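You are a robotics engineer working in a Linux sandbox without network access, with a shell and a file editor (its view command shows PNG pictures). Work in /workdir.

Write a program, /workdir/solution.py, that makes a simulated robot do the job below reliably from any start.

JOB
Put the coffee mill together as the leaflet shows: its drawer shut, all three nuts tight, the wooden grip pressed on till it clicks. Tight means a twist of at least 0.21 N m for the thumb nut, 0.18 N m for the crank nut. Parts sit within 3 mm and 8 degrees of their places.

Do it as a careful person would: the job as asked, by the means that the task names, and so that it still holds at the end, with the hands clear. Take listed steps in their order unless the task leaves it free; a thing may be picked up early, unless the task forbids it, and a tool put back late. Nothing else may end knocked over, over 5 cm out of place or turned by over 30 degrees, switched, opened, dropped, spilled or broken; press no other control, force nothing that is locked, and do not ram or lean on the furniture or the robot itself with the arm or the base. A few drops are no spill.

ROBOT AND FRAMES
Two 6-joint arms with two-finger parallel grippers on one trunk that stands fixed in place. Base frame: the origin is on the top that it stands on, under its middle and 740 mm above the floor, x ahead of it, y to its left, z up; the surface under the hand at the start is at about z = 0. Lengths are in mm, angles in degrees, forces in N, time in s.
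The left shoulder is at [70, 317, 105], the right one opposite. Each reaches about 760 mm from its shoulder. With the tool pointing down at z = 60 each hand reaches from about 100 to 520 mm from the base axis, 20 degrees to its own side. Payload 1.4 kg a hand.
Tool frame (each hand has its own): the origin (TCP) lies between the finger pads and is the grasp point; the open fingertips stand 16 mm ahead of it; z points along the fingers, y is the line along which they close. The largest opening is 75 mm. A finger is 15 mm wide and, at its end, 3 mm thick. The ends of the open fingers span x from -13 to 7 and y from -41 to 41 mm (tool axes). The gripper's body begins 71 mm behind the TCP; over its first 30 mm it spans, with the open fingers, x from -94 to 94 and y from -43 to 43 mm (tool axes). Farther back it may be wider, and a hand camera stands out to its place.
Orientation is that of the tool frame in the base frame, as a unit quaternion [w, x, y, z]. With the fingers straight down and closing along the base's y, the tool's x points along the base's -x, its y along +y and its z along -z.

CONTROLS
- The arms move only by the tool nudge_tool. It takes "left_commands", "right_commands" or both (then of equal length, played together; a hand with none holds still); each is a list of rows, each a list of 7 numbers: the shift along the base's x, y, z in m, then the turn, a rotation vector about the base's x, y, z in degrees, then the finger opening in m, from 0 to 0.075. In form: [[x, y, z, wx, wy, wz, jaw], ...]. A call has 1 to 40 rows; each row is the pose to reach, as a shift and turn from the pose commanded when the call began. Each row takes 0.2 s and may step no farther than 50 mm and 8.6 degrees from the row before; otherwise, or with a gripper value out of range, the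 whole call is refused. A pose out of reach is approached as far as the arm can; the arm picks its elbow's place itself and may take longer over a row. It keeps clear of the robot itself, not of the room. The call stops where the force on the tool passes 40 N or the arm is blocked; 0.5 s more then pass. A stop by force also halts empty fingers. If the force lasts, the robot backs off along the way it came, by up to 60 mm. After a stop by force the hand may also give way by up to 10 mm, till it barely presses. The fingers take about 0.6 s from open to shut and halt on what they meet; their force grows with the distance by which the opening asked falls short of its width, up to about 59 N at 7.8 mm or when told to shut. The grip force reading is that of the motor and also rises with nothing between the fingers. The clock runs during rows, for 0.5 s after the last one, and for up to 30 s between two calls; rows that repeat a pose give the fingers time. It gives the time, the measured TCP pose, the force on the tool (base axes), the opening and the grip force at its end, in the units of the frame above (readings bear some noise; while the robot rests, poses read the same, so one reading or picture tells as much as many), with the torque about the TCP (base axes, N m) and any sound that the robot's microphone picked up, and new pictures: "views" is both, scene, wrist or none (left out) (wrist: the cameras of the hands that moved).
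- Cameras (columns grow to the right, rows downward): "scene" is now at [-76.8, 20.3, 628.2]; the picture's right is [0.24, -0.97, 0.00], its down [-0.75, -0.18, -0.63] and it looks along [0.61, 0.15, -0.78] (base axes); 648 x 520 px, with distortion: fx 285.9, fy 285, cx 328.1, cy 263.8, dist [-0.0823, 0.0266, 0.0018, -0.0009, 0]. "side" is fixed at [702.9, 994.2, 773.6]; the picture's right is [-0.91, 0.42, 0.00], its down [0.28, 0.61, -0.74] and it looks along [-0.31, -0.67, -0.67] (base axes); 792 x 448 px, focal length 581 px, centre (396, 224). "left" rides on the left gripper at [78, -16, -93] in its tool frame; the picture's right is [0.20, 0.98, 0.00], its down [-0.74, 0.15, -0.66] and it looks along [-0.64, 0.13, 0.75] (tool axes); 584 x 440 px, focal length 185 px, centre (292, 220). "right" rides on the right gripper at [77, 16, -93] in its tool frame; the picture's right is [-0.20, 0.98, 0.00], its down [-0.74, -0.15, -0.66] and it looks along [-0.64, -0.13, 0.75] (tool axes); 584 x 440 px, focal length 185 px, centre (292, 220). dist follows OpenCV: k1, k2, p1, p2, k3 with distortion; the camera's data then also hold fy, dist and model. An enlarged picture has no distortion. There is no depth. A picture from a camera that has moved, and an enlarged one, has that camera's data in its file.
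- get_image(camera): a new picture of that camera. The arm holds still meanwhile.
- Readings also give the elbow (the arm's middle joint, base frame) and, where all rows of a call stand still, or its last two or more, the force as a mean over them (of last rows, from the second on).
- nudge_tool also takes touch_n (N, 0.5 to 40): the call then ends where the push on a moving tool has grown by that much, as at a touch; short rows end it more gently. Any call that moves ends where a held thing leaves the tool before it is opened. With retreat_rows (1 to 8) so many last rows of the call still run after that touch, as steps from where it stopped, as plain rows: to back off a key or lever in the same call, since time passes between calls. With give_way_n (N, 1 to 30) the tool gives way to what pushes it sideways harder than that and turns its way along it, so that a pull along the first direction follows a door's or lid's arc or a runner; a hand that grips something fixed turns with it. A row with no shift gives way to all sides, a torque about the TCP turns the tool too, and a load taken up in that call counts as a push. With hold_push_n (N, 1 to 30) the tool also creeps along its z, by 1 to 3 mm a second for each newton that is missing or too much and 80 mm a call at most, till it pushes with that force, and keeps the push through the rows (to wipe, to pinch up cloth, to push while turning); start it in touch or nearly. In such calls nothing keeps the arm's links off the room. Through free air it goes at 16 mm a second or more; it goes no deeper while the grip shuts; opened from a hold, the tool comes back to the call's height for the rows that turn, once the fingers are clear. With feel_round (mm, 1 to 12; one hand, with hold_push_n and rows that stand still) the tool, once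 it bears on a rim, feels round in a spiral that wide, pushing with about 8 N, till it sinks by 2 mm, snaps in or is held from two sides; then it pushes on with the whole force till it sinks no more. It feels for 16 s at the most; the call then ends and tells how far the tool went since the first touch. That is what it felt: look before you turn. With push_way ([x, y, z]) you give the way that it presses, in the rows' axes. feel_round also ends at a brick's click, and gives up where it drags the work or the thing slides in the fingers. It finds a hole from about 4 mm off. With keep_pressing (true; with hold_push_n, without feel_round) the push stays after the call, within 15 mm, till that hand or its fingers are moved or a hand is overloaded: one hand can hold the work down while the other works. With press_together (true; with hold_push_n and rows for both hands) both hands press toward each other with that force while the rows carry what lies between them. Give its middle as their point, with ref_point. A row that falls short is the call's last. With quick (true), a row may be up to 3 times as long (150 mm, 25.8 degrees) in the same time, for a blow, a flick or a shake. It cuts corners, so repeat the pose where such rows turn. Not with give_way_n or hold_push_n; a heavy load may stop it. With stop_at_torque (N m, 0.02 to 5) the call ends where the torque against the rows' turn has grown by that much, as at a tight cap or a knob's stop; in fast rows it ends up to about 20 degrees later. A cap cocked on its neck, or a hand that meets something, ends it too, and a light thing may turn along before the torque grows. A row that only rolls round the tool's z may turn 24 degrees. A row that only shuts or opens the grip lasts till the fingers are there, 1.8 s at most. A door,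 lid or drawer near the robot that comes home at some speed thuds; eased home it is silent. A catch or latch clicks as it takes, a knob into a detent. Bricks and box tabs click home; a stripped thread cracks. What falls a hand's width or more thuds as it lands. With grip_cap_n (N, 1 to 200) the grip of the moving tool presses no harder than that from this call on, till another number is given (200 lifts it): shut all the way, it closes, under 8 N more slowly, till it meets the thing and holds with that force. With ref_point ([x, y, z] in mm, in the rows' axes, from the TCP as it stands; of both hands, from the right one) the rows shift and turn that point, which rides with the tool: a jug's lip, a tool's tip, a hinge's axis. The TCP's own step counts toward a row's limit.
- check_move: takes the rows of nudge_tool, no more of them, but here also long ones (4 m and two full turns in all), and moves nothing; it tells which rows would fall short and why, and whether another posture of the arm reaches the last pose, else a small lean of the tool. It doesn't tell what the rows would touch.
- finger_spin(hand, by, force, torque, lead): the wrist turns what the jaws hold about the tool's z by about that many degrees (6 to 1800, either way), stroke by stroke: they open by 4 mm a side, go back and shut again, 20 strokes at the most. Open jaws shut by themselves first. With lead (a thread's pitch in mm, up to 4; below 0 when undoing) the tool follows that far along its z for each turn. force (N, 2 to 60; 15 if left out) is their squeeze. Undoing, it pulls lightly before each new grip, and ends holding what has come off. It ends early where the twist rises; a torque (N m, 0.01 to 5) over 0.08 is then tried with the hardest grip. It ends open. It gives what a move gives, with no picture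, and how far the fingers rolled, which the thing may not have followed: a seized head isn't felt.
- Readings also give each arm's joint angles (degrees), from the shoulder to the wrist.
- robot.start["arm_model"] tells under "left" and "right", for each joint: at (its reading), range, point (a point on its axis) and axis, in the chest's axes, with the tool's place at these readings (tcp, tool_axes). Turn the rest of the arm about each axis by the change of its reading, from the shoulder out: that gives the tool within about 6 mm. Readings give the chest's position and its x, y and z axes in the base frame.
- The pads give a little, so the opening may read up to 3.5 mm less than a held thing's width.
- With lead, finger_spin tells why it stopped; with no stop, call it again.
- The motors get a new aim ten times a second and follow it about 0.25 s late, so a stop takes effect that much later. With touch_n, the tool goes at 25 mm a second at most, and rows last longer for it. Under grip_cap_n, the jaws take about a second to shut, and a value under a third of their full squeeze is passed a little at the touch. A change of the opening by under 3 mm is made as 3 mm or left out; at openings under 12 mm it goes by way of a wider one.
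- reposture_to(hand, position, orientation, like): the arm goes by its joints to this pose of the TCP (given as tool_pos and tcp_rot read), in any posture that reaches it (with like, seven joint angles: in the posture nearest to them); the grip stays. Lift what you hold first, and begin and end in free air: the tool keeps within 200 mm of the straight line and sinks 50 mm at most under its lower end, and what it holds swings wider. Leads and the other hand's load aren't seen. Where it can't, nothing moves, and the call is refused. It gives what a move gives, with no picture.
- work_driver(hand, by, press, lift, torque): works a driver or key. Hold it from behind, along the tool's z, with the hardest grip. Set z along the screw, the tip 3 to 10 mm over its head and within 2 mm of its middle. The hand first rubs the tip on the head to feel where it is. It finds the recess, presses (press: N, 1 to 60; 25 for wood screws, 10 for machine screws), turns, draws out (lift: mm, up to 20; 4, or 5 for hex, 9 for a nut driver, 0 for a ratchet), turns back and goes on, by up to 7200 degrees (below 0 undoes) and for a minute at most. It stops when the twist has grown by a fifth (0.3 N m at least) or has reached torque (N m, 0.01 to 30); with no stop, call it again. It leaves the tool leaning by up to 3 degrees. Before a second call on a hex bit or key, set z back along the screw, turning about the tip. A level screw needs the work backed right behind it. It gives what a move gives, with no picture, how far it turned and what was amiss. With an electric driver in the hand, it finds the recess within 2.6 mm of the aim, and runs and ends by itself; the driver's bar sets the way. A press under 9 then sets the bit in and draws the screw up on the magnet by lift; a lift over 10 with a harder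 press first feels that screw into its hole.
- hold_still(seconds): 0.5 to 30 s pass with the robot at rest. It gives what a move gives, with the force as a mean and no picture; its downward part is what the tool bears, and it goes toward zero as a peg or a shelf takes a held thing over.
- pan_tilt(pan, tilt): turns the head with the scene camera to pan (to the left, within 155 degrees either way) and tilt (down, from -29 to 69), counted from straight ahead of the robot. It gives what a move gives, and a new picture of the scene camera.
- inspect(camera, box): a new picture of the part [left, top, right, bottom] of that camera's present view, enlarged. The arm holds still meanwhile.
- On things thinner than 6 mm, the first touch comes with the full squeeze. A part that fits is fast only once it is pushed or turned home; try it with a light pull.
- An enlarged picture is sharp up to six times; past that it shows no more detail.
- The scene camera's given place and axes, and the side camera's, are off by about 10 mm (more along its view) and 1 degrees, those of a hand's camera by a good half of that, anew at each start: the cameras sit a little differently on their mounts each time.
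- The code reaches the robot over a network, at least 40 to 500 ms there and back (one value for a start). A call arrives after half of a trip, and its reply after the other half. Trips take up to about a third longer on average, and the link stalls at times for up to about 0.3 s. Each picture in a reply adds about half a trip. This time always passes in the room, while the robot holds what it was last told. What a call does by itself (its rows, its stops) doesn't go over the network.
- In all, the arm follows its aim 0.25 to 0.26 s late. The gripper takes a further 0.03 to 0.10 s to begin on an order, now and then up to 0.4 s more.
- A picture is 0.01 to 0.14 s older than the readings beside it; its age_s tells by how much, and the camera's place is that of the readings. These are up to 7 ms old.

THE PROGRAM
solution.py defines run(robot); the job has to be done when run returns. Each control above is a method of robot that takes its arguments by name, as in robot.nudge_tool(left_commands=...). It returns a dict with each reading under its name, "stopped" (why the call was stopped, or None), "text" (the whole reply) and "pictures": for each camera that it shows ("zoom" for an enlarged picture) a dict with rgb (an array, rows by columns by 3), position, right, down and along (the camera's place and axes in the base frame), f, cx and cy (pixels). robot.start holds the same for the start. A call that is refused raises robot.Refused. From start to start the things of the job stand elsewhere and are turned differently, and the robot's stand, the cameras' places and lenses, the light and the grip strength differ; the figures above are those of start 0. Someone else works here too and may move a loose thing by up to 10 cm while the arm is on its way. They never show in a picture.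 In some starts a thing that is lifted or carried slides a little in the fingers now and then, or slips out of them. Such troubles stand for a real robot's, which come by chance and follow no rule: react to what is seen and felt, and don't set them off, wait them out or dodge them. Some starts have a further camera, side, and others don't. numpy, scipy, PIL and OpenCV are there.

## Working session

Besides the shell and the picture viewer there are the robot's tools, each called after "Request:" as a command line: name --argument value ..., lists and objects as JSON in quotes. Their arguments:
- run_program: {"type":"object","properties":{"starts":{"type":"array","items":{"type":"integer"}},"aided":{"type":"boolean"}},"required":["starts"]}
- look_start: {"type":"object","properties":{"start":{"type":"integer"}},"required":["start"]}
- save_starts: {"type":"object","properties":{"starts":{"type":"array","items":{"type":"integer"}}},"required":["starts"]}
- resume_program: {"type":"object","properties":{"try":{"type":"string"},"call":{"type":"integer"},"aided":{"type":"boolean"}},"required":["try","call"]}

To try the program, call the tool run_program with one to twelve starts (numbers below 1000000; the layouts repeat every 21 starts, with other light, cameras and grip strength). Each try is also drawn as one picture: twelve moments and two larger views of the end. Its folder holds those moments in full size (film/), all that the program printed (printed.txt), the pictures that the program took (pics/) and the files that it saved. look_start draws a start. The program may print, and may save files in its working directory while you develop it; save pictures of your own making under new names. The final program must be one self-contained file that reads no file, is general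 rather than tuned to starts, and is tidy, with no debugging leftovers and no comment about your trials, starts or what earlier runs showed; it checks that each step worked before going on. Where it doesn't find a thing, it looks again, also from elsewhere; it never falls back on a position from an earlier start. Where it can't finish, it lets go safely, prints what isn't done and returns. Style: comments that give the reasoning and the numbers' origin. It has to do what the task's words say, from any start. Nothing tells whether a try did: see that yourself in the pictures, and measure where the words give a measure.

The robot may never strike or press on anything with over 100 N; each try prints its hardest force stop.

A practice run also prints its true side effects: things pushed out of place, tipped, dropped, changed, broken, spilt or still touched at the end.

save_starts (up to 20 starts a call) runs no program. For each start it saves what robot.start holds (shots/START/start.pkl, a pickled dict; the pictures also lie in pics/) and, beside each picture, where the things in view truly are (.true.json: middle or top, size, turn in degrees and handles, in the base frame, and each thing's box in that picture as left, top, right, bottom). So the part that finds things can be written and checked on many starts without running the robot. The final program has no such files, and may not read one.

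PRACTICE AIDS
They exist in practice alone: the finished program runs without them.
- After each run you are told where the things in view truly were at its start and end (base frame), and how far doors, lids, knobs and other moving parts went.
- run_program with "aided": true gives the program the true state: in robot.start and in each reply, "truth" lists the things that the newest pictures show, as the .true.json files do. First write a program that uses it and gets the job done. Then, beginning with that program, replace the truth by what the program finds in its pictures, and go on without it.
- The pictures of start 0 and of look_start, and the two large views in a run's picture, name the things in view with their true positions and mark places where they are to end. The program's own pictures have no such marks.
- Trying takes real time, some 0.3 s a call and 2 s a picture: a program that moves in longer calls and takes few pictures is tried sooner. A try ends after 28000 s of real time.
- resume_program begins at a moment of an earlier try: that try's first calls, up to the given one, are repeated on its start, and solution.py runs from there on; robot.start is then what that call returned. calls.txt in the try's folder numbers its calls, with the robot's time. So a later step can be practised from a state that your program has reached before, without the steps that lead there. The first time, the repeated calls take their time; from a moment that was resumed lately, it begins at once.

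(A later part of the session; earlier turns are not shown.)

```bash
            raise Trouble("the fingers met something")
        self.settle(arm, T, 0.9, 2)

    def close_on(self, arm, grasp, what):
        """The pads give, so the opening reads about a millimetre under the width."""
        arm.grip(0)
        if abs(arm.gap - grasp.width + 1) > 3:
            arm.grip(grasp.opening)
            arm.line(backed_off(arm.aimed, 30), speed=60)
            raise Trouble(f"the fingers missed the {what}")

    def approach(self, arm, thing, way, distance=40):
        """Come near a thing on the table and look at it. Gives the way's goal as the hand's camera has it."""
        self.travel(arm, backed_off(way.goal @ way.grasp.tool, distance), way.grasp.opening)
        seen = self.sight_loose(thing, arm.side)
        if seen is None:
            self.forget(thing)
            raise Trouble(f"the {thing.kind.name} isn't where it was")
        before, T = thing.T, levelled(thing.kind, seen[1].T, thing.T)
        thing.lying, thing.doubt = shifted(T, (before - T)[2, 3] * Z), 3.0
        distance, angle = apart(before, thing.lying)
        if distance > 20 + thing.kind.radius / 5 or angle > 15:
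            raise Trouble(f"the {thing.kind.name} has been moved")
        return T @ inv(before) @ way.goal

    def take_thing(self, thing, way):
        arm, grasp = self.begin(way), way.grasp
        seen = self.approach(arm, thing, way)
        T = seen @ grasp.tool
        self.come_in(arm, T, backed_off(T, 20))
        self.close_on(arm, grasp, thing.kind.name)
        # Closing, the pads have centred it between them.
        hold = inv(arm.T) @ seen
        arm.held, arm.grasp, thing.holder = thing, grasp, arm
        arm.hold = shifted(hold, -(hold @ grasp.tool)[1, 3] * Y)
        arm.line(shifted(arm.aimed, 40 * Z) if thing.kind is SPINDLE else backed_off(arm.aimed, 32), speed=60, rest=1)
        arm.trim()
        self.check_hold(arm)

    def check_hold(self, arm):
        """See that the thing is still in the fingers, and how."""
        if arm.gap < arm.grasp.width - 4.5:
            raise Trouble(f"the {arm.held.kind.name} has slipped out")
        return self.sight_held(arm) or self.sight_held(arm, slip=3)

    def let_go(self, arm, seat=None, more=10):
        thing = arm.held
        thing.seat, thing.holder, arm.held = seat, None, None
        arm.grip(min(75, arm.grasp.width + more))

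    def put_down(self, arm, way):
        thing = arm.held
        self.travel(arm, backed_off(way.goal @ inv(arm.hold), 30))
        arm.trim()
        self.check_hold(arm)
        T = way.goal @ inv(arm.hold)
        arm.line(shifted(T, 5 * Z), speed=60)
        self.sink(arm, shifted(T, 0.5 * Z))
        thing.lying = levelled(thing.kind, thing.T, way.goal)
        thing.lying, thing.doubt = shifted(thing.lying, (way.goal - thing.lying)[2, 3] * Z), 3.0
        self.let_go(arm, more=14)
        arm.line(backed_off(arm.aimed, 35))
        arm.trim()

    def rake(self, thing, way):
        arm = self.begin(way)
        T = self.approach(arm, thing, way, 30) @ way.grasp.tool
        arm.trim()
        arm.line(shifted(T, 8 * Z), speed=40, rest=1)
        self.settle(arm, shifted(T, 8 * Z), 0.7, 3)
        arm.line(T, speed=20, rest=1)
        arm.line(shifted(T, way.extra), speed=25)
        arm.line(backed_off(shifted(T, way.extra), 30), rest=1)
        thing.lying, thing.doubt = shifted(thing.lying, way.extra / 2), 9.0
        seen = self.sight_loose(thing, arm.side)
        if seen:
            self.lay(thing, *seen)
        else:
            self.forget(thing)
            raise Trouble(f"the {thing.kind.name} was lost from sight")

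    def clear(self, way, keep_out=None, depth=0):
        """Move the first loose thing out of a way."""
        if depth > 2:
            raise Trouble("too much is in the way")
        self.shift(way.blockers[0], (), way.balls if keep_out is None else np.vstack([way.balls, keep_out]), depth + 1)

    def shift(self, thing, wanted=(), keep_out=None, depth=0):
        """Make one move toward having a thing where a wanted way can take it, or else out of the way."""
        judge = Judge(self, [thing])
        holds = ranked(way for side in SIDES for grasp in GRASPS[thing.kind] for way in judge.picks(thing.kind, thing.T, side, grasp)[:1])
        way = holds[0] if holds else self.rake_way(thing)
        if way is None:
            raise Trouble(f"the {thing.kind.name} is out of reach")
        if way.blockers:
            return self.clear(way, keep_out, depth)
        if not holds:
            return self.rake(thing, way)
        # A few of each arm's holds are enough to choose from.
        holds = [hold for side in SIDES for hold in [hold for hold in holds if hold.side == side and not hold.blockers][:4]]
        plan = self.put_aside_way(thing, holds, wanted, keep_out) or self.put_aside_way(thing, holds, (), keep_out)
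        if plan is None:
            raise Trouble(f"there is no room for the {thing.kind.name}")
        self.take_thing(thing, plan[0])
        self.park(thing.holder.other, avoid=plan[1].balls)
        return self.put_down(thing.holder, plan[1])

    def put_away(self, arm):
        """Put what the hand holds down on a free spot."""
        hold = Way(arm.side, Grasp(arm.grasp.width, inv(arm.hold)), None, 0, None, [])
        plan = self.put_aside_way(arm.held, [hold])
        if plan is None:
            raise Trouble(f"there is no room for the {arm.held.kind.name}")
        self.put_down(arm, plan[1])

    def fetch(self, kind, find_ways):
        """Get a part into a hand such that one of the ways to put it on is open. Gives that way."""
        for _ in range(14):
            ways = find_ways()
            if not ways:
                raise Trouble(f"no hand can put the {kind.name} on")
            arm = next((arm for arm in self.arms.values() if arm.held), None)
            if arm:
                way = best(way for way in ways if way.side == arm.side and way.grasp is arm.grasp and arm.held.kind is kind)
                if way:
                    return way
                self.put_away(arm)
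            things = [thing for thing in self.things if thing.kind is kind and thing.seat is None]
            if ways[0].blockers and ways[0].blockers[0] not in things:
                self.clear(ways[0])
                continue
            # Putting it down and taking it anew is worth 12 points of a way's score.
            good = [way for way in ways if set(way.blockers) <= set(things) and (way.score > ways[0].score - 12 or kind is SPINDLE)]
            options = [(way.score + pick.score, thing, way, pick) for thing in things for judge in [Judge(self, [thing])]
                       for way in good for pick in judge.picks(kind, thing.T, way.side, way.grasp)[:1]]
            if options:
                _, thing, way, pick = max(options, key=lambda option: option[0])
                if not pick.blockers:
                    self.take_thing(thing, pick)
                    self.begin(way)
                    return way
                if thing.in_block:
                    self.clear(pick)
                    continue
            thing = min(things, key=lambda thing: norm(thing.middle - ARM_FOOT[ways[0].side]))
            if thing.in_block:
                raise Trouble("no hand reaches both the spindle and the case")
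            self.shift(thing, good[:6] or ways[:1])
        raise Trouble(f"the {kind.name} couldn't be brought to hand")

    def slide_case(self, way):
        """The case drags with some 12 N, which bends the soft wrist by 10 degrees. So it goes by short
        steps, each aimed past its goal by most of what the joints are lagging."""
        arm, grasp = self.begin(way), way.grasp
        self.travel(arm, shifted(self.bearings.case() @ grasp.tool, 35 * Z), grasp.opening)
        self.find_case(arm.side)
        T = self.bearings.case() @ grasp.tool
        self.come_in(arm, T, shifted(T, 15 * Z))
        self.close_on(arm, grasp, CASE.name)
        hold = inv(arm.T) @ self.bearings.case()
        try:
            for _ in range(70):
                now = arm.T @ hold
                now = flat(*now[:2, 3], yaw_of(now))
                self.bearings.forget_case(now, 6, 5)
                distance, angle = apart(now, way.goal)
                if distance < 5 and angle < 3 or arm.gap < grasp.width - 6:
                    break
                wanted = solve_arm(arm.side, between(now, way.goal, min(1, 12 / (distance + 1e-6), 5 / (angle + 1e-6))) @ inv(hold))
                aimed = solve_arm(arm.side, arm.aim)
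                if wanted is None or aimed is None:
                    break
                aim = forward(arm.side, aimed + 0.9 * (wanted - arm.true_q))
                arm.play([between(arm.aim, aim, share) for share in (1 / 3, 2 / 3, 1)], pressing=True)
        finally:
            arm.line(arm.T, rest=1)
            arm.grip(grasp.opening)
            arm.line(shifted(arm.aimed, 35 * Z), rest=1)
            arm.trim()
        if not self.find_case(arm.side):
            self.park(arm)
            if not self.find_case("scene"):
                raise Trouble("the case was lost from sight")

    def place_case(self, *needs):
        """Have the case stand where the last of these needs is met; if it has to move, preferably an earlier one."""
        for _ in range(20):
            if needs[-1](self.bearings.case()):
                return
            way = next(filter(None, map(self.case_move, needs)), None)
            if way is None:
                raise Trouble("there is no place for the case at which the hands can work")
            judge = Judge(self)
            for _ in range(12):
                way.blockers = judge.in_the_way(way.balls)[0]
                if not way.blockers:
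                    self.slide_case(way)
                    break
                self.clear(way)
                judge = Judge(self)
        raise Trouble("the case couldn't be brought within reach")
E
cat > tmp/fake.py <<'E'
import dev,json,sys,time,glob,os,pickle,numpy as np
g=dev.load(*[os.path.basename(f)[:-3] for f in sorted(glob.glob('/workdir/src/[a-w]_*.py'))]); globals().update(g)
src=open('/workdir/src/x_dev.py').read(); exec(src[src.index('NAMES='):src.index('def true_pose')])
L=json.load(open('/workdir/layouts.json'))
E
python3 - <<'E'
import json
L=json.load(open('/workdir/layouts.json')); k=list(L)[0] if isinstance(L,dict) else 0
print(type(L),len(L)); print(str(L[k])[:700])
E
sed -n 1,30p tmp/lay4.py
```

```text
<class 'dict'> 20
[{'name': 'mill case', 'centre': [239.0, 362.0, 55.0], 'size': [156.0, 144.0, 109.0], 'yaw': 117.0, 'tilt': 0, 'foot_top_z': [0.0, 109.0], 'box': [0, 104, 221, 268]}, {'name': 'grounds drawer', 'centre': [466.0, 395.0, 22.0], 'size': [70.0, 125.0, 44.0], 'yaw': 44.0, 'tilt': 0, 'foot_top_z': [0.0, 44.0]}, {'name': 'outer burr', 'centre': [359.0, 520.0, 11.0], 'size': [42.0, 36.0, 21.0], 'yaw': 119.0, 'tilt': 0, 'foot_top_z': [0.0, 21.0], 'box': [243, 246, 265, 269]}, {'name': 'steel spindle', 'centre': [468.0, 95.0, 81.0], 'size': [16.0, 16.0, 141.0], 'yaw': -155.0, 'tilt': 0, 'foot_top_z': [10.0, 151.0], 'box': [0, 268, 10, 276]}, {'name': 'thrust washer', 'centre': [386.0, -47.0, 4.0], 'si
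from dev import *
g=load('a_geom'); globals().update(g)
L=json.load(open('layouts.json')); ims=[]
s=0.28
def P(p): return (int(215-p[1]*s+50),int(265-p[0]*s))
ab={'outer burr':'B','steel spindle':'S','thrust washer':'w','cone burr':'c','spindle sleeve':'s','red hopper':'H','hopper cover':'C','notched grind ring':'g','lock ring':'l','crank arm':'K','thumb nut':'t','crank nut':'n','wooden crank grip':'G','grounds drawer':'D'}
for k in range(20):
    im=np.full((300,400,3),255,np.uint8)
    for sd in SIDES:
        cv2.circle(im,P(ARM_FOOT[sd]),12,(0,0,0),-1)
        for r in (450,600): cv2.circle(im,P(ARM_FOOT[sd]),int(r*s),(200,200,200),1)
    for t in L[str(k)]:
        T=flat(*t['centre'][:2],t['yaw']); a,b=t['size'][0]/2,t['size'][1]/2
        if t['name']=='steel spindle': a=b=30
        pts=np.array([P(apply(T,(x,y,0))) for x,y in((a,b),(-a,b),(-a,-b),(a,-b))])
        cv2.polylines(im,[pts],True,(200,0,0) if t['name']=='mill case' else (0,0,200),1)
        if t['name']=='mill case': cv2.line(im,P(t['centre']),P(apply(T,(0,-200,0))),(200,0,0),2)
        else: cv2.putText(im,ab[t['name']],P(t['centre']),0,0.4,(0,100,0),1)
    cv2.putText(im,str(k),(5,20),0,0.7,(0,0,0),2); cv2.rectangle(im,(0,0),(399,299),(0,0,0),1); ims.append(im)
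grid(ims,4)
```

```bash
cd /workdir && ls -la . src tmp | head -120 && wc -l src/*.py && cat mk py
```

```text
.:
total 216
drwxr-xr-x  9 agent agent   4096 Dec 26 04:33 .
drwxr-xr-x 22 root  root    4096 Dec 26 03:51 ..
drwxr-xr-x  2 agent agent   4096 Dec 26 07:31 __pycache__
-rw-r--r--  1 agent agent   1837 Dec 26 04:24 dev.py
-rw-r--r--  1 agent agent  47785 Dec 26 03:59 layouts.json
-rwxr-xr-x  1 agent agent    111 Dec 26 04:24 mk
-rw-r--r--  1 agent agent    688 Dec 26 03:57 mont.py
drwxr-xr-x  2 agent agent   4096 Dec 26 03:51 pics
-rwxr-xr-x  1 agent agent    133 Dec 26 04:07 py
drwxr-xr-x 57 agent agent   4096 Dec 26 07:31 runs
-rw-r--r--  1 agent agent   2271 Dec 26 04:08 shapefit.py
drwxr-xr-x 22 agent agent   4096 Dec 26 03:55 shots
-rw-r--r--  1 agent agent 106469 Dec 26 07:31 solution.py
drwxr-xr-x  2 agent agent   4096 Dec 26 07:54 src
drwxr-xr-x  3 agent agent   4096 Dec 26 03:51 start0
-rw-r--r--  1 agent agent    468 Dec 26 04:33 sv.py
drwxr-xr-x  2 agent agent   4096 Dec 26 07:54 tmp

src:
total 180
drwxr-xr-x 2 agent agent  4096 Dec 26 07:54 .
drwxr-xr-x 9 agent agent  4096 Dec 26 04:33 ..
-rw-r--r-- 1 agent agent  5723 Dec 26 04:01 a_geom.py
-rw-r--r-- 1 agent agent  4321 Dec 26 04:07 b_mesh.py
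-rw-r--r-- 1 agent agent  8294 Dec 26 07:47 c_parts.py
-rw-r--r-- 1 agent agent 16222 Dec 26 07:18 d_vision.py
-rw-r--r-- 1 agent agent 10049 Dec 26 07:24 d_wcolour.py
-rw-r--r-- 1 agent agent  5980 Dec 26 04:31 e_bearings.py
-rw-r--r-- 1 agent agent  9830 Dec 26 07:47 f_room.py
-rw-r--r-- 1 agent agent  8033 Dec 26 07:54 g_rig.py
-rw-r--r-- 1 agent agent 10632 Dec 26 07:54 h_bench.py
-rw-r--r-- 1 agent agent 16702 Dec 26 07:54 i_survey.py
-rw-r--r-- 1 agent agent  8451 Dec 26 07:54 j_grasps.py
-rw-r--r-- 1 agent agent 18311 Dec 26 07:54 k_plan.py
-rw-r--r-- 1 agent agent 11439 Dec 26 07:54 l_hands.py
-rw-r--r-- 1 agent agent  3111 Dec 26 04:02 x_basic.py
-rw-r--r-- 1 agent agent  4204 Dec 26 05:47 x_dev.py

tmp:
total 8860
drwxr-xr-x 2 agent agent    4096 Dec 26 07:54 .
drwxr-xr-x 9 agent agent    4096 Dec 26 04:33 ..
-rw-r--r-- 1 agent agent     278 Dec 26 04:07 C7.pkl
-rw-r--r-- 1 agent agent   38050 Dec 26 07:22 b.png
-rw-r--r-- 1 agent agent    7962 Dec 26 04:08 caseT.pkl
-rw-r--r-- 1 agent agent    2049 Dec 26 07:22 col.py
-rw-r--r-- 1 agent agent    1308 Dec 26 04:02 e1.py
-rw-r--r-- 1 agent agent    1296 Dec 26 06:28 e10.py
-rw-r--r-- 1 agent agent    2166 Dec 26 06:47 e11.py
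-rw-r--r-- 1 agent agent    3042 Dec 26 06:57 e12.py
-rw-r--r-- 1 agent agent    1103 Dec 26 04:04 e2.py
-rw-r--r-- 1 agent agent     981 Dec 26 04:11 e3.py
-rw-r--r-- 1 agent agent    1541 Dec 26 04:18 e4.py
-rw-r--r-- 1 agent agent    3901 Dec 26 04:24 e5.py
-rw-r--r-- 1 agent agent    1543 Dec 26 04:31 e6.py
-rw-r--r-- 1 agent agent    2040 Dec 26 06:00 e7.py
-rw-r--r-- 1 agent agent    1075 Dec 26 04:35 e8.py
-rw-r--r-- 1 agent agent    3631 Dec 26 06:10 e9.py
-rw-r--r-- 1 agent agent     342 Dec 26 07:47 ed.py
-rw-r--r-- 1 agent agent    3011 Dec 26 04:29 f.py
-rw-r--r-- 1 agent agent     310 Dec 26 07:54 fake.py
-rw-r--r-- 1 agent agent     579 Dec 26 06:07 far.py
-rw-r--r-- 1 agent agent    1320 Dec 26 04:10 k.py
-rw-r--r-- 1 agent agent     710 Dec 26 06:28 k2.py
-rw-r--r-- 1 agent agent   47017 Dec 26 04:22 kin.pkl
-rw-r--r-- 1 agent agent     944 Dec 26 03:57 lay.py
-rw-r--r-- 1 agent agent    1661 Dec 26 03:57 lay2.py
-rw-r--r-- 1 agent agent     908 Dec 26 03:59 lay3.py
-rw-r--r-- 1 agent agent    1266 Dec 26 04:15 lay4.py
-rw-r--r-- 1 agent agent    7311 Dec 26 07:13 lib1.py
-rw-r--r-- 1 agent agent      46 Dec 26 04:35 log.txt
-rw-r--r-- 1 agent agent 2756678 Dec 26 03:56 m0.png
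-rw-r--r-- 1 agent agent 2467154 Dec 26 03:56 m12.png
-rw-r--r-- 1 agent agent  921026 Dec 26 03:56 m18.png
-rw-r--r-- 1 agent agent 2627771 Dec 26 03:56 m6.png
-rw-r--r-- 1 agent agent     501 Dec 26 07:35 mv.py
-rw-r--r-- 1 agent agent    1284 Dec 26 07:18 o1.py
-rw-r--r-- 1 agent agent     815 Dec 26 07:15 o2.py
-rw-r--r-- 1 agent agent     837 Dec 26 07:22 o3.py
-rw-r--r-- 1 agent agent    2008 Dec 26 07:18 o4.py
-rw-r--r-- 1 agent agent     537 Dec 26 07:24 o5.py
-rw-r--r-- 1 agent agent    5077 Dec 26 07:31 old_hands.py
-rw-r--r-- 1 agent agent    1458 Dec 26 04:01 pnp.py
-rw-r--r-- 1 agent agent       0 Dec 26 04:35 replies.txt
-rw-r--r-- 1 agent agent     985 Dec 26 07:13 s1.py
-rw-r--r-- 1 agent agent    2772 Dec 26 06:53 sf.py
-rw-r--r-- 1 agent agent    7222 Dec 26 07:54 t.py
-rw-r--r-- 1 agent agent    2115 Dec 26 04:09 t2.py
-rw-r--r-- 1 agent agent    3736 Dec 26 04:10 t3.py
-rw-r--r-- 1 agent agent     322 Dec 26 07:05 v1.py
-rw-r--r-- 1 agent agent    1182 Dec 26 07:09 v2.py
-rw-r--r-- 1 agent agent     406 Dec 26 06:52 v3.py
   181 src/a_geom.py
    94 src/b_mesh.py
   135 src/c_parts.py
   299 src/d_vision.py
   171 src/d_wcolour.py
   133 src/e_bearings.py
   187 src/f_room.py
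   158 src/g_rig.py
   210 src/h_bench.py
   315 src/i_survey.py
   130 src/j_grasps.py
   290 src/k_plan.py
   236 src/l_hands.py
    59 src/x_basic.py
    71 src/x_dev.py
  2669 total
#!/bin/bash
cd /workdir; cat src/[a-w]_*.py src/x_dev.py "$@" > solution.py; python3 -m py_compile solution.py
#!/bin/bash
cd /workdir; rm -f tmp/a.png; PYTHONPATH=$PYTHONPATH:/workdir OMP_NUM_THREADS=1 OPENBLAS_NUM_THREADS=1 exec python3 "$@"
```

```bash
cd /workdir && cat src/a_geom.py src/f_room.py
```

```text
import itertools
import math
import time

import cv2
import numpy as np
from scipy import ndimage, optimize
from scipy.spatial.transform import Rotation

# --------------------------------------------------------------------------------------
# Poses. A pose is a 4 x 4 matrix; lengths are in mm and angles in degrees throughout.
# --------------------------------------------------------------------------------------

X, Y, Z = np.eye(3)


def vec(*values):
    return np.array(values, float)


def unit(v):
    v = np.asarray(v, float)
    return v / (np.linalg.norm(v) + 1e-12)


def norm(v):
    return float(np.linalg.norm(v))


def wrap(angle, period=360.0):
    return (angle + period / 2) % period - period / 2


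def rot(rotvec):
    """Rotation matrix of a rotation vector in degrees."""
    return cv2.Rodrigues(np.radians(np.asarray(rotvec, float)))[0]


def rotvec(R):
    return np.degrees(Rotation.from_matrix(R[:3, :3]).as_rotvec())


def rx(a):
    c, s = math.cos(math.radians(a)), math.sin(math.radians(a))
    return np.array([[1, 0, 0], [0, c, -s], [0, s, c]])


def ry(a):
    c, s = math.cos(math.radians(a)), math.sin(math.radians(a))
    return np.array([[c, 0, s], [0, 1, 0], [-s, 0, c]])


def rz(a):
    c, s = math.cos(math.radians(a)), math.sin(math.radians(a))
    return np.array([[c, -s, 0], [s, c, 0], [0, 0, 1]])


def pose(p=(0, 0, 0), R=None):
    T = np.eye(4)
    T[:3, 3] = p
    if R is not None:
        T[:3, :3] = R
    return T


def flat(x, y, yaw=0.0, z=0.0):
    """Pose of a thing that stands upright."""
    return pose((x, y, z), rz(yaw))


def inv(T):
    return pose(-T[:3, :3].T @ T[:3, 3], T[:3, :3].T)


def apply(T, points):
    return np.asarray(points, float) @ T[:3, :3].T + T[:3, 3]


def shifted(T, shift):
    return pose(T[:3, 3] + shift, T[:3, :3])


def turned(T, turn, about):
    """T turned by a rotation vector (base axes) about a point."""
    R = rot(turn)
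    return pose(about + R @ (T[:3, 3] - about), R @ T[:3, :3])


def between(A, B, share):
    turn = rotvec(B[:3, :3] @ A[:3, :3].T)
    return pose(A[:3, 3] + share * (B[:3, 3] - A[:3, 3]), rot(share * turn) @ A[:3, :3])


def apart(A, B):
    """Distance and angle between two poses."""
    return norm(A[:3, 3] - B[:3, 3]), norm(rotvec(A[:3, :3] @ B[:3, :3].T))


def heading(v):
    return math.degrees(math.atan2(v[1], v[0]))


def along(angle):
    return rz(angle)[:, 0]


def yaw_of(T):
    return heading(T[:3, 0])


def tilt_of(T):
    return math.degrees(math.acos(np.clip(T[2, 2], -1, 1)))


def tool_rot(facing, lean=0.0):
    """Tool axes with the jaws closing level. The hand camera looks toward `facing`; a positive
    lean tips the fingers that way too (camera low), a negative one lifts the camera."""
    return rz(facing) @ ry(180 - lean)


# --------------------------------------------------------------------------------------
# Arm kinematics. The link lengths and ranges are those of robot.start["arm_model"].
# Joints, alike for both arms: azimuth, shoulder, elbow, wrist pitch, wrist yaw, roll.
# --------------------------------------------------------------------------------------

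SIDES = ("left", "right")
ARM_FOOT = {"left": vec(60, 300, 105), "right": vec(60, -300, 105)}
SHOULDER_OUT, UPPER_ARM, FOREARM, WRIST = 20.0, 264.0, vec(-60, 0, 245), 74.0
HAND = vec(44, 0, 166.3)            # the TCP, from where the wrist's yaw and roll axes cross
FOREARM_LENGTH = norm(FOREARM)
FOREARM_BEND = math.degrees(math.atan2(-FOREARM[0], FOREARM[2]))
# The elbow is straight at FOREARM_BEND; it is kept 10 degrees short of that, where the arm
# could no longer follow a row outward. The rest stay 4 degrees inside their stops.
JOINT_LOW = vec(-144, -84, FOREARM_BEND + 10, -84, -80, -114)
JOINT_HIGH = vec(144, 114, 171, 85, 80, 114)


def joints_from_reading(side, angles):
    sign = -1 if side == "left" else 1
    return vec(sign * angles[0], angles[1], angles[3], angles[4], sign * (angles[5] - 90), sign * angles[6])


def arm_points(side, q):
    """Shoulder, elbow, wrist, the wrist's crossing point, and the tool's pose."""
    R = rz(q[0])
    shoulder = ARM_FOOT[side] + R[:, 0] * SHOULDER_OUT
    elbow = shoulder + R @ ry(q[1])[:, 2] * UPPER_ARM
    wrist = elbow + R @ ry(q[1] + q[2]) @ FOREARM
    R = R @ ry(q[1] + q[2] + q[3])
    cross = wrist + R[:, 2] * WRIST
    R = R @ rx(q[4]) @ rz(q[5])
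    return shoulder, elbow, wrist, cross, pose(cross + R @ HAND, R)


def forward(side, q):
    return arm_points(side, q)[4]


def solve_arm(side, T):
    """Joint angles for a tool pose, whatever their ranges; None if the arm is too short."""
    d = T[:3, 3] - T[:3, :3] @ HAND - ARM_FOOT[side]
    azimuth = heading(d)
    M = rz(-azimuth) @ T[:3, :3]
    yaw = math.asin(max(-1.0, min(1.0, -M[1, 2])))
    pitch = math.atan2(M[0, 2], M[2, 2]) % (2 * math.pi)
    roll = math.atan2(M[1, 0], M[1, 1])
    out = math.hypot(d[0], d[1]) - SHOULDER_OUT - WRIST * math.sin(pitch)
    up = d[2] - WRIST * math.cos(pitch)
    cosine = (out ** 2 + up ** 2 - UPPER_ARM ** 2 - FOREARM_LENGTH ** 2) / (2 * UPPER_ARM * FOREARM_LENGTH)
    if abs(cosine) > 1:
        return None
    bend = math.acos(cosine)
    shoulder = math.atan2(out, up) - math.atan2(FOREARM_LENGTH * math.sin(bend), UPPER_ARM + FOREARM_LENGTH * cosine)
    shoulder, elbow = math.degrees(shoulder), math.degrees(bend) + FOREARM_BEND
    return vec(azimuth, shoulder, elbow, math.degrees(pitch) - shoulder - elbow, math.degrees(yaw), math.degrees(roll))


def slack(side, T):
    """Degrees that the tightest joint has left at this tool pose; below 0 it is out of reach."""
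    q = solve_arm(side, T)
    return -99.0 if q is None else float(min((q - JOINT_LOW).min(), (JOINT_HIGH - q).min()))


# --------------------------------------------------------------------------------------
# Keeping clear. The arm is a heap of balls (x, y, z, radius); everything else is blocks.
# --------------------------------------------------------------------------------------

def finger_balls():
    balls = []
    for z in (13.9, 10, 5, 0, -6, -13, -21, -30, -40, -50):
        front, back, thick = (np.interp(z, FINGER[:, 0], FINGER[:, k]) for k in (2, 3, 5))
        radius = thick / 2
        count = int((front - back) / max(5, 1.5 * radius)) + 1
        balls += [(x, radius, z, radius) for x in np.linspace(back + 0.7 * radius, front - 0.7 * radius, count)]
    return np.array(balls + [(x, 16, -60, 12) for x in np.linspace(-84, -4, 6)])


FINGER_BALLS = finger_balls()
FINGERS = slice(12, 12 + 2 * len(FINGER_BALLS))         # where they are among a whole arm's balls
# The rack housing and the motor behind it, each with 3 mm to spare.
BODY_BALLS = np.array([(x, y, -74, 15) for x in np.linspace(-79, -9, 5) for y in np.linspace(-34, 34, 5)]
                      + [(-44, 0, z, 34) for z in (-100, -125, -150)] + [(-76, 0, -105, 20)])
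# What is always there: the head's pole, and the arms' columns and foot plates.
POLE = [post(45, 0, 70), post(28, 70, 700)]
FOOT = [post(52, 0, 150), slab(-40, 40, -103, 103, 0, 14)]
FIXTURES = [lathe([(52, 0), (52, 20), (28, 70)], "black", False, 12), lathe([(26, z) for z in range(0, 560, 60)], "black", False, 12).at(pose(R=ry(-16)))] + [
    mesh.at(flat(*ARM_FOOT[side][:2])) for side in SIDES
    for mesh in (cuboid(-37, 37, -101, 101, 0, 8, "black"), lathe([(56, 0), (56, 150)], "black", False, 12))]
SPHERE = np.array([unit(v) for v in itertools.product((-1, 0, 1), repeat=3) if any(v)])


def hand_balls(gap, camera):
    one = FINGER_BALLS + (0, gap / 2, 0, 0)
    stalk = [(*(vec(-16, 0, -110) * (1 - share) + camera * share), 8) for share in np.linspace(0.1, 0.85, 7)]
    return np.vstack([one, one * (1, -1, 1, 1), BODY_BALLS, stalk, [(*(camera + (5, 0, -6)), 19)]])


def link_balls(side, q):
    """Balls of the upper arm, forearm and wrist, with 8 mm to spare; and the tool's pose."""
    shoulder, elbow, wrist, cross, T = arm_points(side, q)
    knee = elbow + rz(q[0]) @ ry(q[1] + q[2]) @ vec(FOREARM[0], 0, 55)
    steps = np.linspace(0, 1, 5)[:, None]
    centres = np.vstack([shoulder + (0.2 + 0.8 * steps) * (elbow - shoulder), knee + steps * (wrist - knee), (wrist + cross) / 2, cross])
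    return np.c_[centres, [50] * 5 + [42] * 5 + [45, 45]], T


def placed_blocks(blocks, T):
    """Blocks in the base frame: x, y, cosine, sine, half length, half width, rounding, bottom, top."""
    blocks = np.asarray(blocks, float)
    centres = apply(T, np.c_[blocks[:, :2], np.zeros(len(blocks))])
    return np.c_[centres[:, :2], np.tile(T[:2, 0], (len(blocks), 1)), blocks[:, 2:5], blocks[:, 5:] + T[2, 3]]


def gaps_to(blocks, balls):
    """The distance from each ball (rows) to each block (columns); below 0 they overlap."""
    dx, dy = balls[:, :1] - blocks[:, 0], balls[:, 1:2] - blocks[:, 1]
    u = np.abs(dx * blocks[:, 2] + dy * blocks[:, 3]) - blocks[:, 4]
    v = np.abs(dy * blocks[:, 2] - dx * blocks[:, 3]) - blocks[:, 5]
    aside = np.hypot(np.maximum(u, 0), np.maximum(v, 0)) + np.minimum(np.maximum(u, v), 0) - blocks[:, 6]
    above = np.maximum(blocks[:, 7] - balls[:, 2:3], balls[:, 2:3] - blocks[:, 8])
    return np.hypot(np.maximum(aside, 0), np.maximum(above, 0)) + np.minimum(np.maximum(aside, above), 0) - balls[:, 3:]


def blocks_near(blocks, balls):
    reach = blocks[:, 4:7].sum(1, keepdims=True) + 60
    return ((blocks[:, :2] + reach > balls[:, :2].min(0)) & (blocks[:, :2] - reach < balls[:, :2].max(0))).all(1)


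def least_gap(balls, others):
    return float((np.linalg.norm(balls[:, None, :3] - others[:, :3], axis=2) - balls[:, 3:] - others[:, 3]).min())


def balls_of(kind):
    """Balls that fill a part's blocks, for when it is carried."""
    balls = []
    for x, y, a, b, rounding, low, high in kind.blocks:
        half = vec(a + rounding, b + rounding, (high - low) / 2)
        radius = min(half.min(), 12)
        grid = [np.linspace(-h + radius, h - radius, math.ceil((h - radius) / max(radius, 6)) + 1) for h in half]
        for u, v, w in itertools.product(*grid):
            out = math.hypot(u, v) / max(rounding - radius, 1e-6) if a == b == 0 else 0
            balls.append((x + u / max(out, 1), y + v / max(out, 1), (low + high) / 2 + w, radius))
    return np.array(balls)


class Room:
    """What one arm has to keep clear of, and paths through it."""

    def __init__(self, side, camera, blocks, other_arm, limits=()):
        self.side, self.camera, self.other_arm = side, camera, other_arm
        other = ARM_FOOT[SIDES[side == "left"]]
        self.solids = np.vstack([placed_blocks(POLE, np.eye(4)), placed_blocks(FOOT, flat(*other[:2])), *blocks])
        self.limits = list(limits)          # the wall and the like, which only the arm's far half can reach
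        self.own_foot = placed_blocks(FOOT, flat(*ARM_FOOT[side][:2]))
        self._hands = {}

    def balls(self, q, gap, load=None):
        """The arm at these true joint angles; `load` is balls in the tool frame."""
        if gap not in self._hands:
            self._hands[gap] = hand_balls(gap, self.camera)
        hand = self._hands[gap] if load is None else np.vstack([self._hands[gap], load])
        links, T = link_balls(self.side, q)
        return np.vstack([links, np.c_[apply(T, hand[:, :3]), hand[:, 3]]])

    def gaps(self, q, balls):
        """The clearance of each ball."""
        links, hand = balls[:FINGERS.start], balls[FINGERS.start:]
        gaps = balls[:, 2] - balls[:, 3]
        # With the wrist over its own column, the controller no longer knows which way to swing.
        gaps[0] = min(gaps[0], gaps_to(self.own_foot, hand).min() - 10, least_gap(hand[-40:], links[:4]) - 5,
                      ((links[[9, 11], :2] - ARM_FOOT[self.side][:2]) @ along(q[0])[:2]).min() - 50,
                      *(gaps_to(limit, balls[5:]).min() for limit in self.limits))
        if self.other_arm is not None:
            gaps[0] = min(gaps[0], least_gap(balls[::2], self.other_arm) - 15)
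        near = blocks_near(self.solids, balls)
        return np.minimum(gaps, gaps_to(self.solids[near], balls).min(1)) if near.any() else gaps

    def at_joints(self, q, gap, load=None):
        return float(self.gaps(q, self.balls(q, gap, load)).min())

    def at(self, T, gap, load=None):
        """The clearance at a tool pose; -99 if it is out of reach."""
        q = solve_arm(self.side, T)
        return -99.0 if q is None or (q < JOINT_LOW).any() or (q > JOINT_HIGH).any() else self.at_joints(q, gap, load)

    def free_run(self, a, b, gap, load, margin):
        """Whether the straight run between two sets of joint angles keeps the margin."""
        # The most that any point of the arm moves, in mm for each degree of each joint.
        travel = float(np.abs(b - a) @ vec(11, 11, 8, 5, 3.5, 2.2))
        done = 0.0
        while done < travel:
            clear = self.at_joints(a + (b - a) * done / travel, gap, load)
            if clear < margin:
                return False
            done += max(6.0, min(clear, 60) - margin / 2)
        return True

    def path(self, a, b, gap, load=None, margin=18):
        """Joint angles to pass through from a to b, or None. Grows a tree from each end."""
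        # The ends may lie close to things, so each first rises to where the margin holds.
        ends = [self.way_out(q, gap, load, margin) for q in (a, b)]
        margin = min(margin, *(self.at_joints(end[-1], gap, load) - 1 for end in ends))
        if margin < 2:
            return None

        def free(p, q):
            return self.free_run(p, q, gap, load, margin)

        dice = np.random.default_rng(0)
        trees = [[[end[-1]]] for end in ends]
        way = [ends[0][-1], ends[1][-1]] if free(ends[0][-1], ends[1][-1]) else None
        for attempt in range(600):
            if way:
                break
            # Halfway and higher is tried first; later the guesses stray ever farther.
            guess = a + (b - a) * dice.uniform(-0.1, 1.1, 6) + dice.normal(0, min(8 + attempt, 40), 6) - vec(0, 20, 5, 15, 0, 0) * dice.uniform(0, 1.5)
            guess = np.clip(guess, JOINT_LOW, JOINT_HIGH)
            if self.at_joints(guess, gap, load) < margin:
                continue
            grown = []
            for tree in trees:
                branch = min(tree, key=lambda branch: norm(branch[-1] - guess))
                if free(branch[-1], guess):
                    tree.append(branch + [guess])
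                    grown.append(tree[-1])
            if len(grown) == 2:
                way = grown[0] + grown[1][-2::-1]
        if way is None:
            return None
        short = [way[0]]
        while len(way) > 1:
            way = way[next(k for k in range(len(way) - 1, 0, -1) if k == 1 or free(way[0], way[k])):]
            short.append(way[0])
        return ends[0][:-1] + short + ends[1][-2::-1]

    def way_out(self, q, gap, load, margin):
        """Short steps from q, each to more clearance, till the margin holds."""
        way, clear = [q], self.at_joints(q, gap, load)
        while clear < margin + 2 and len(way) < 12:
            T = forward(self.side, way[-1])
            inward = unit((ARM_FOOT[self.side] - T[:3, 3]) * (1, 1, 0))
            steps = [shifted(T, 8 * unit(d)) for d in (Z, -T[:3, 2], Z + inward, inward, Z - inward, Z + T[:3, 1], Z - T[:3, 1])]
            gained, best = max(((self.at(step, gap, load), step) for step in steps), key=lambda pair: pair[0])
            if gained < clear + 0.3:
                break
            way.append(solve_arm(self.side, best))
            clear = gained
        return way
```

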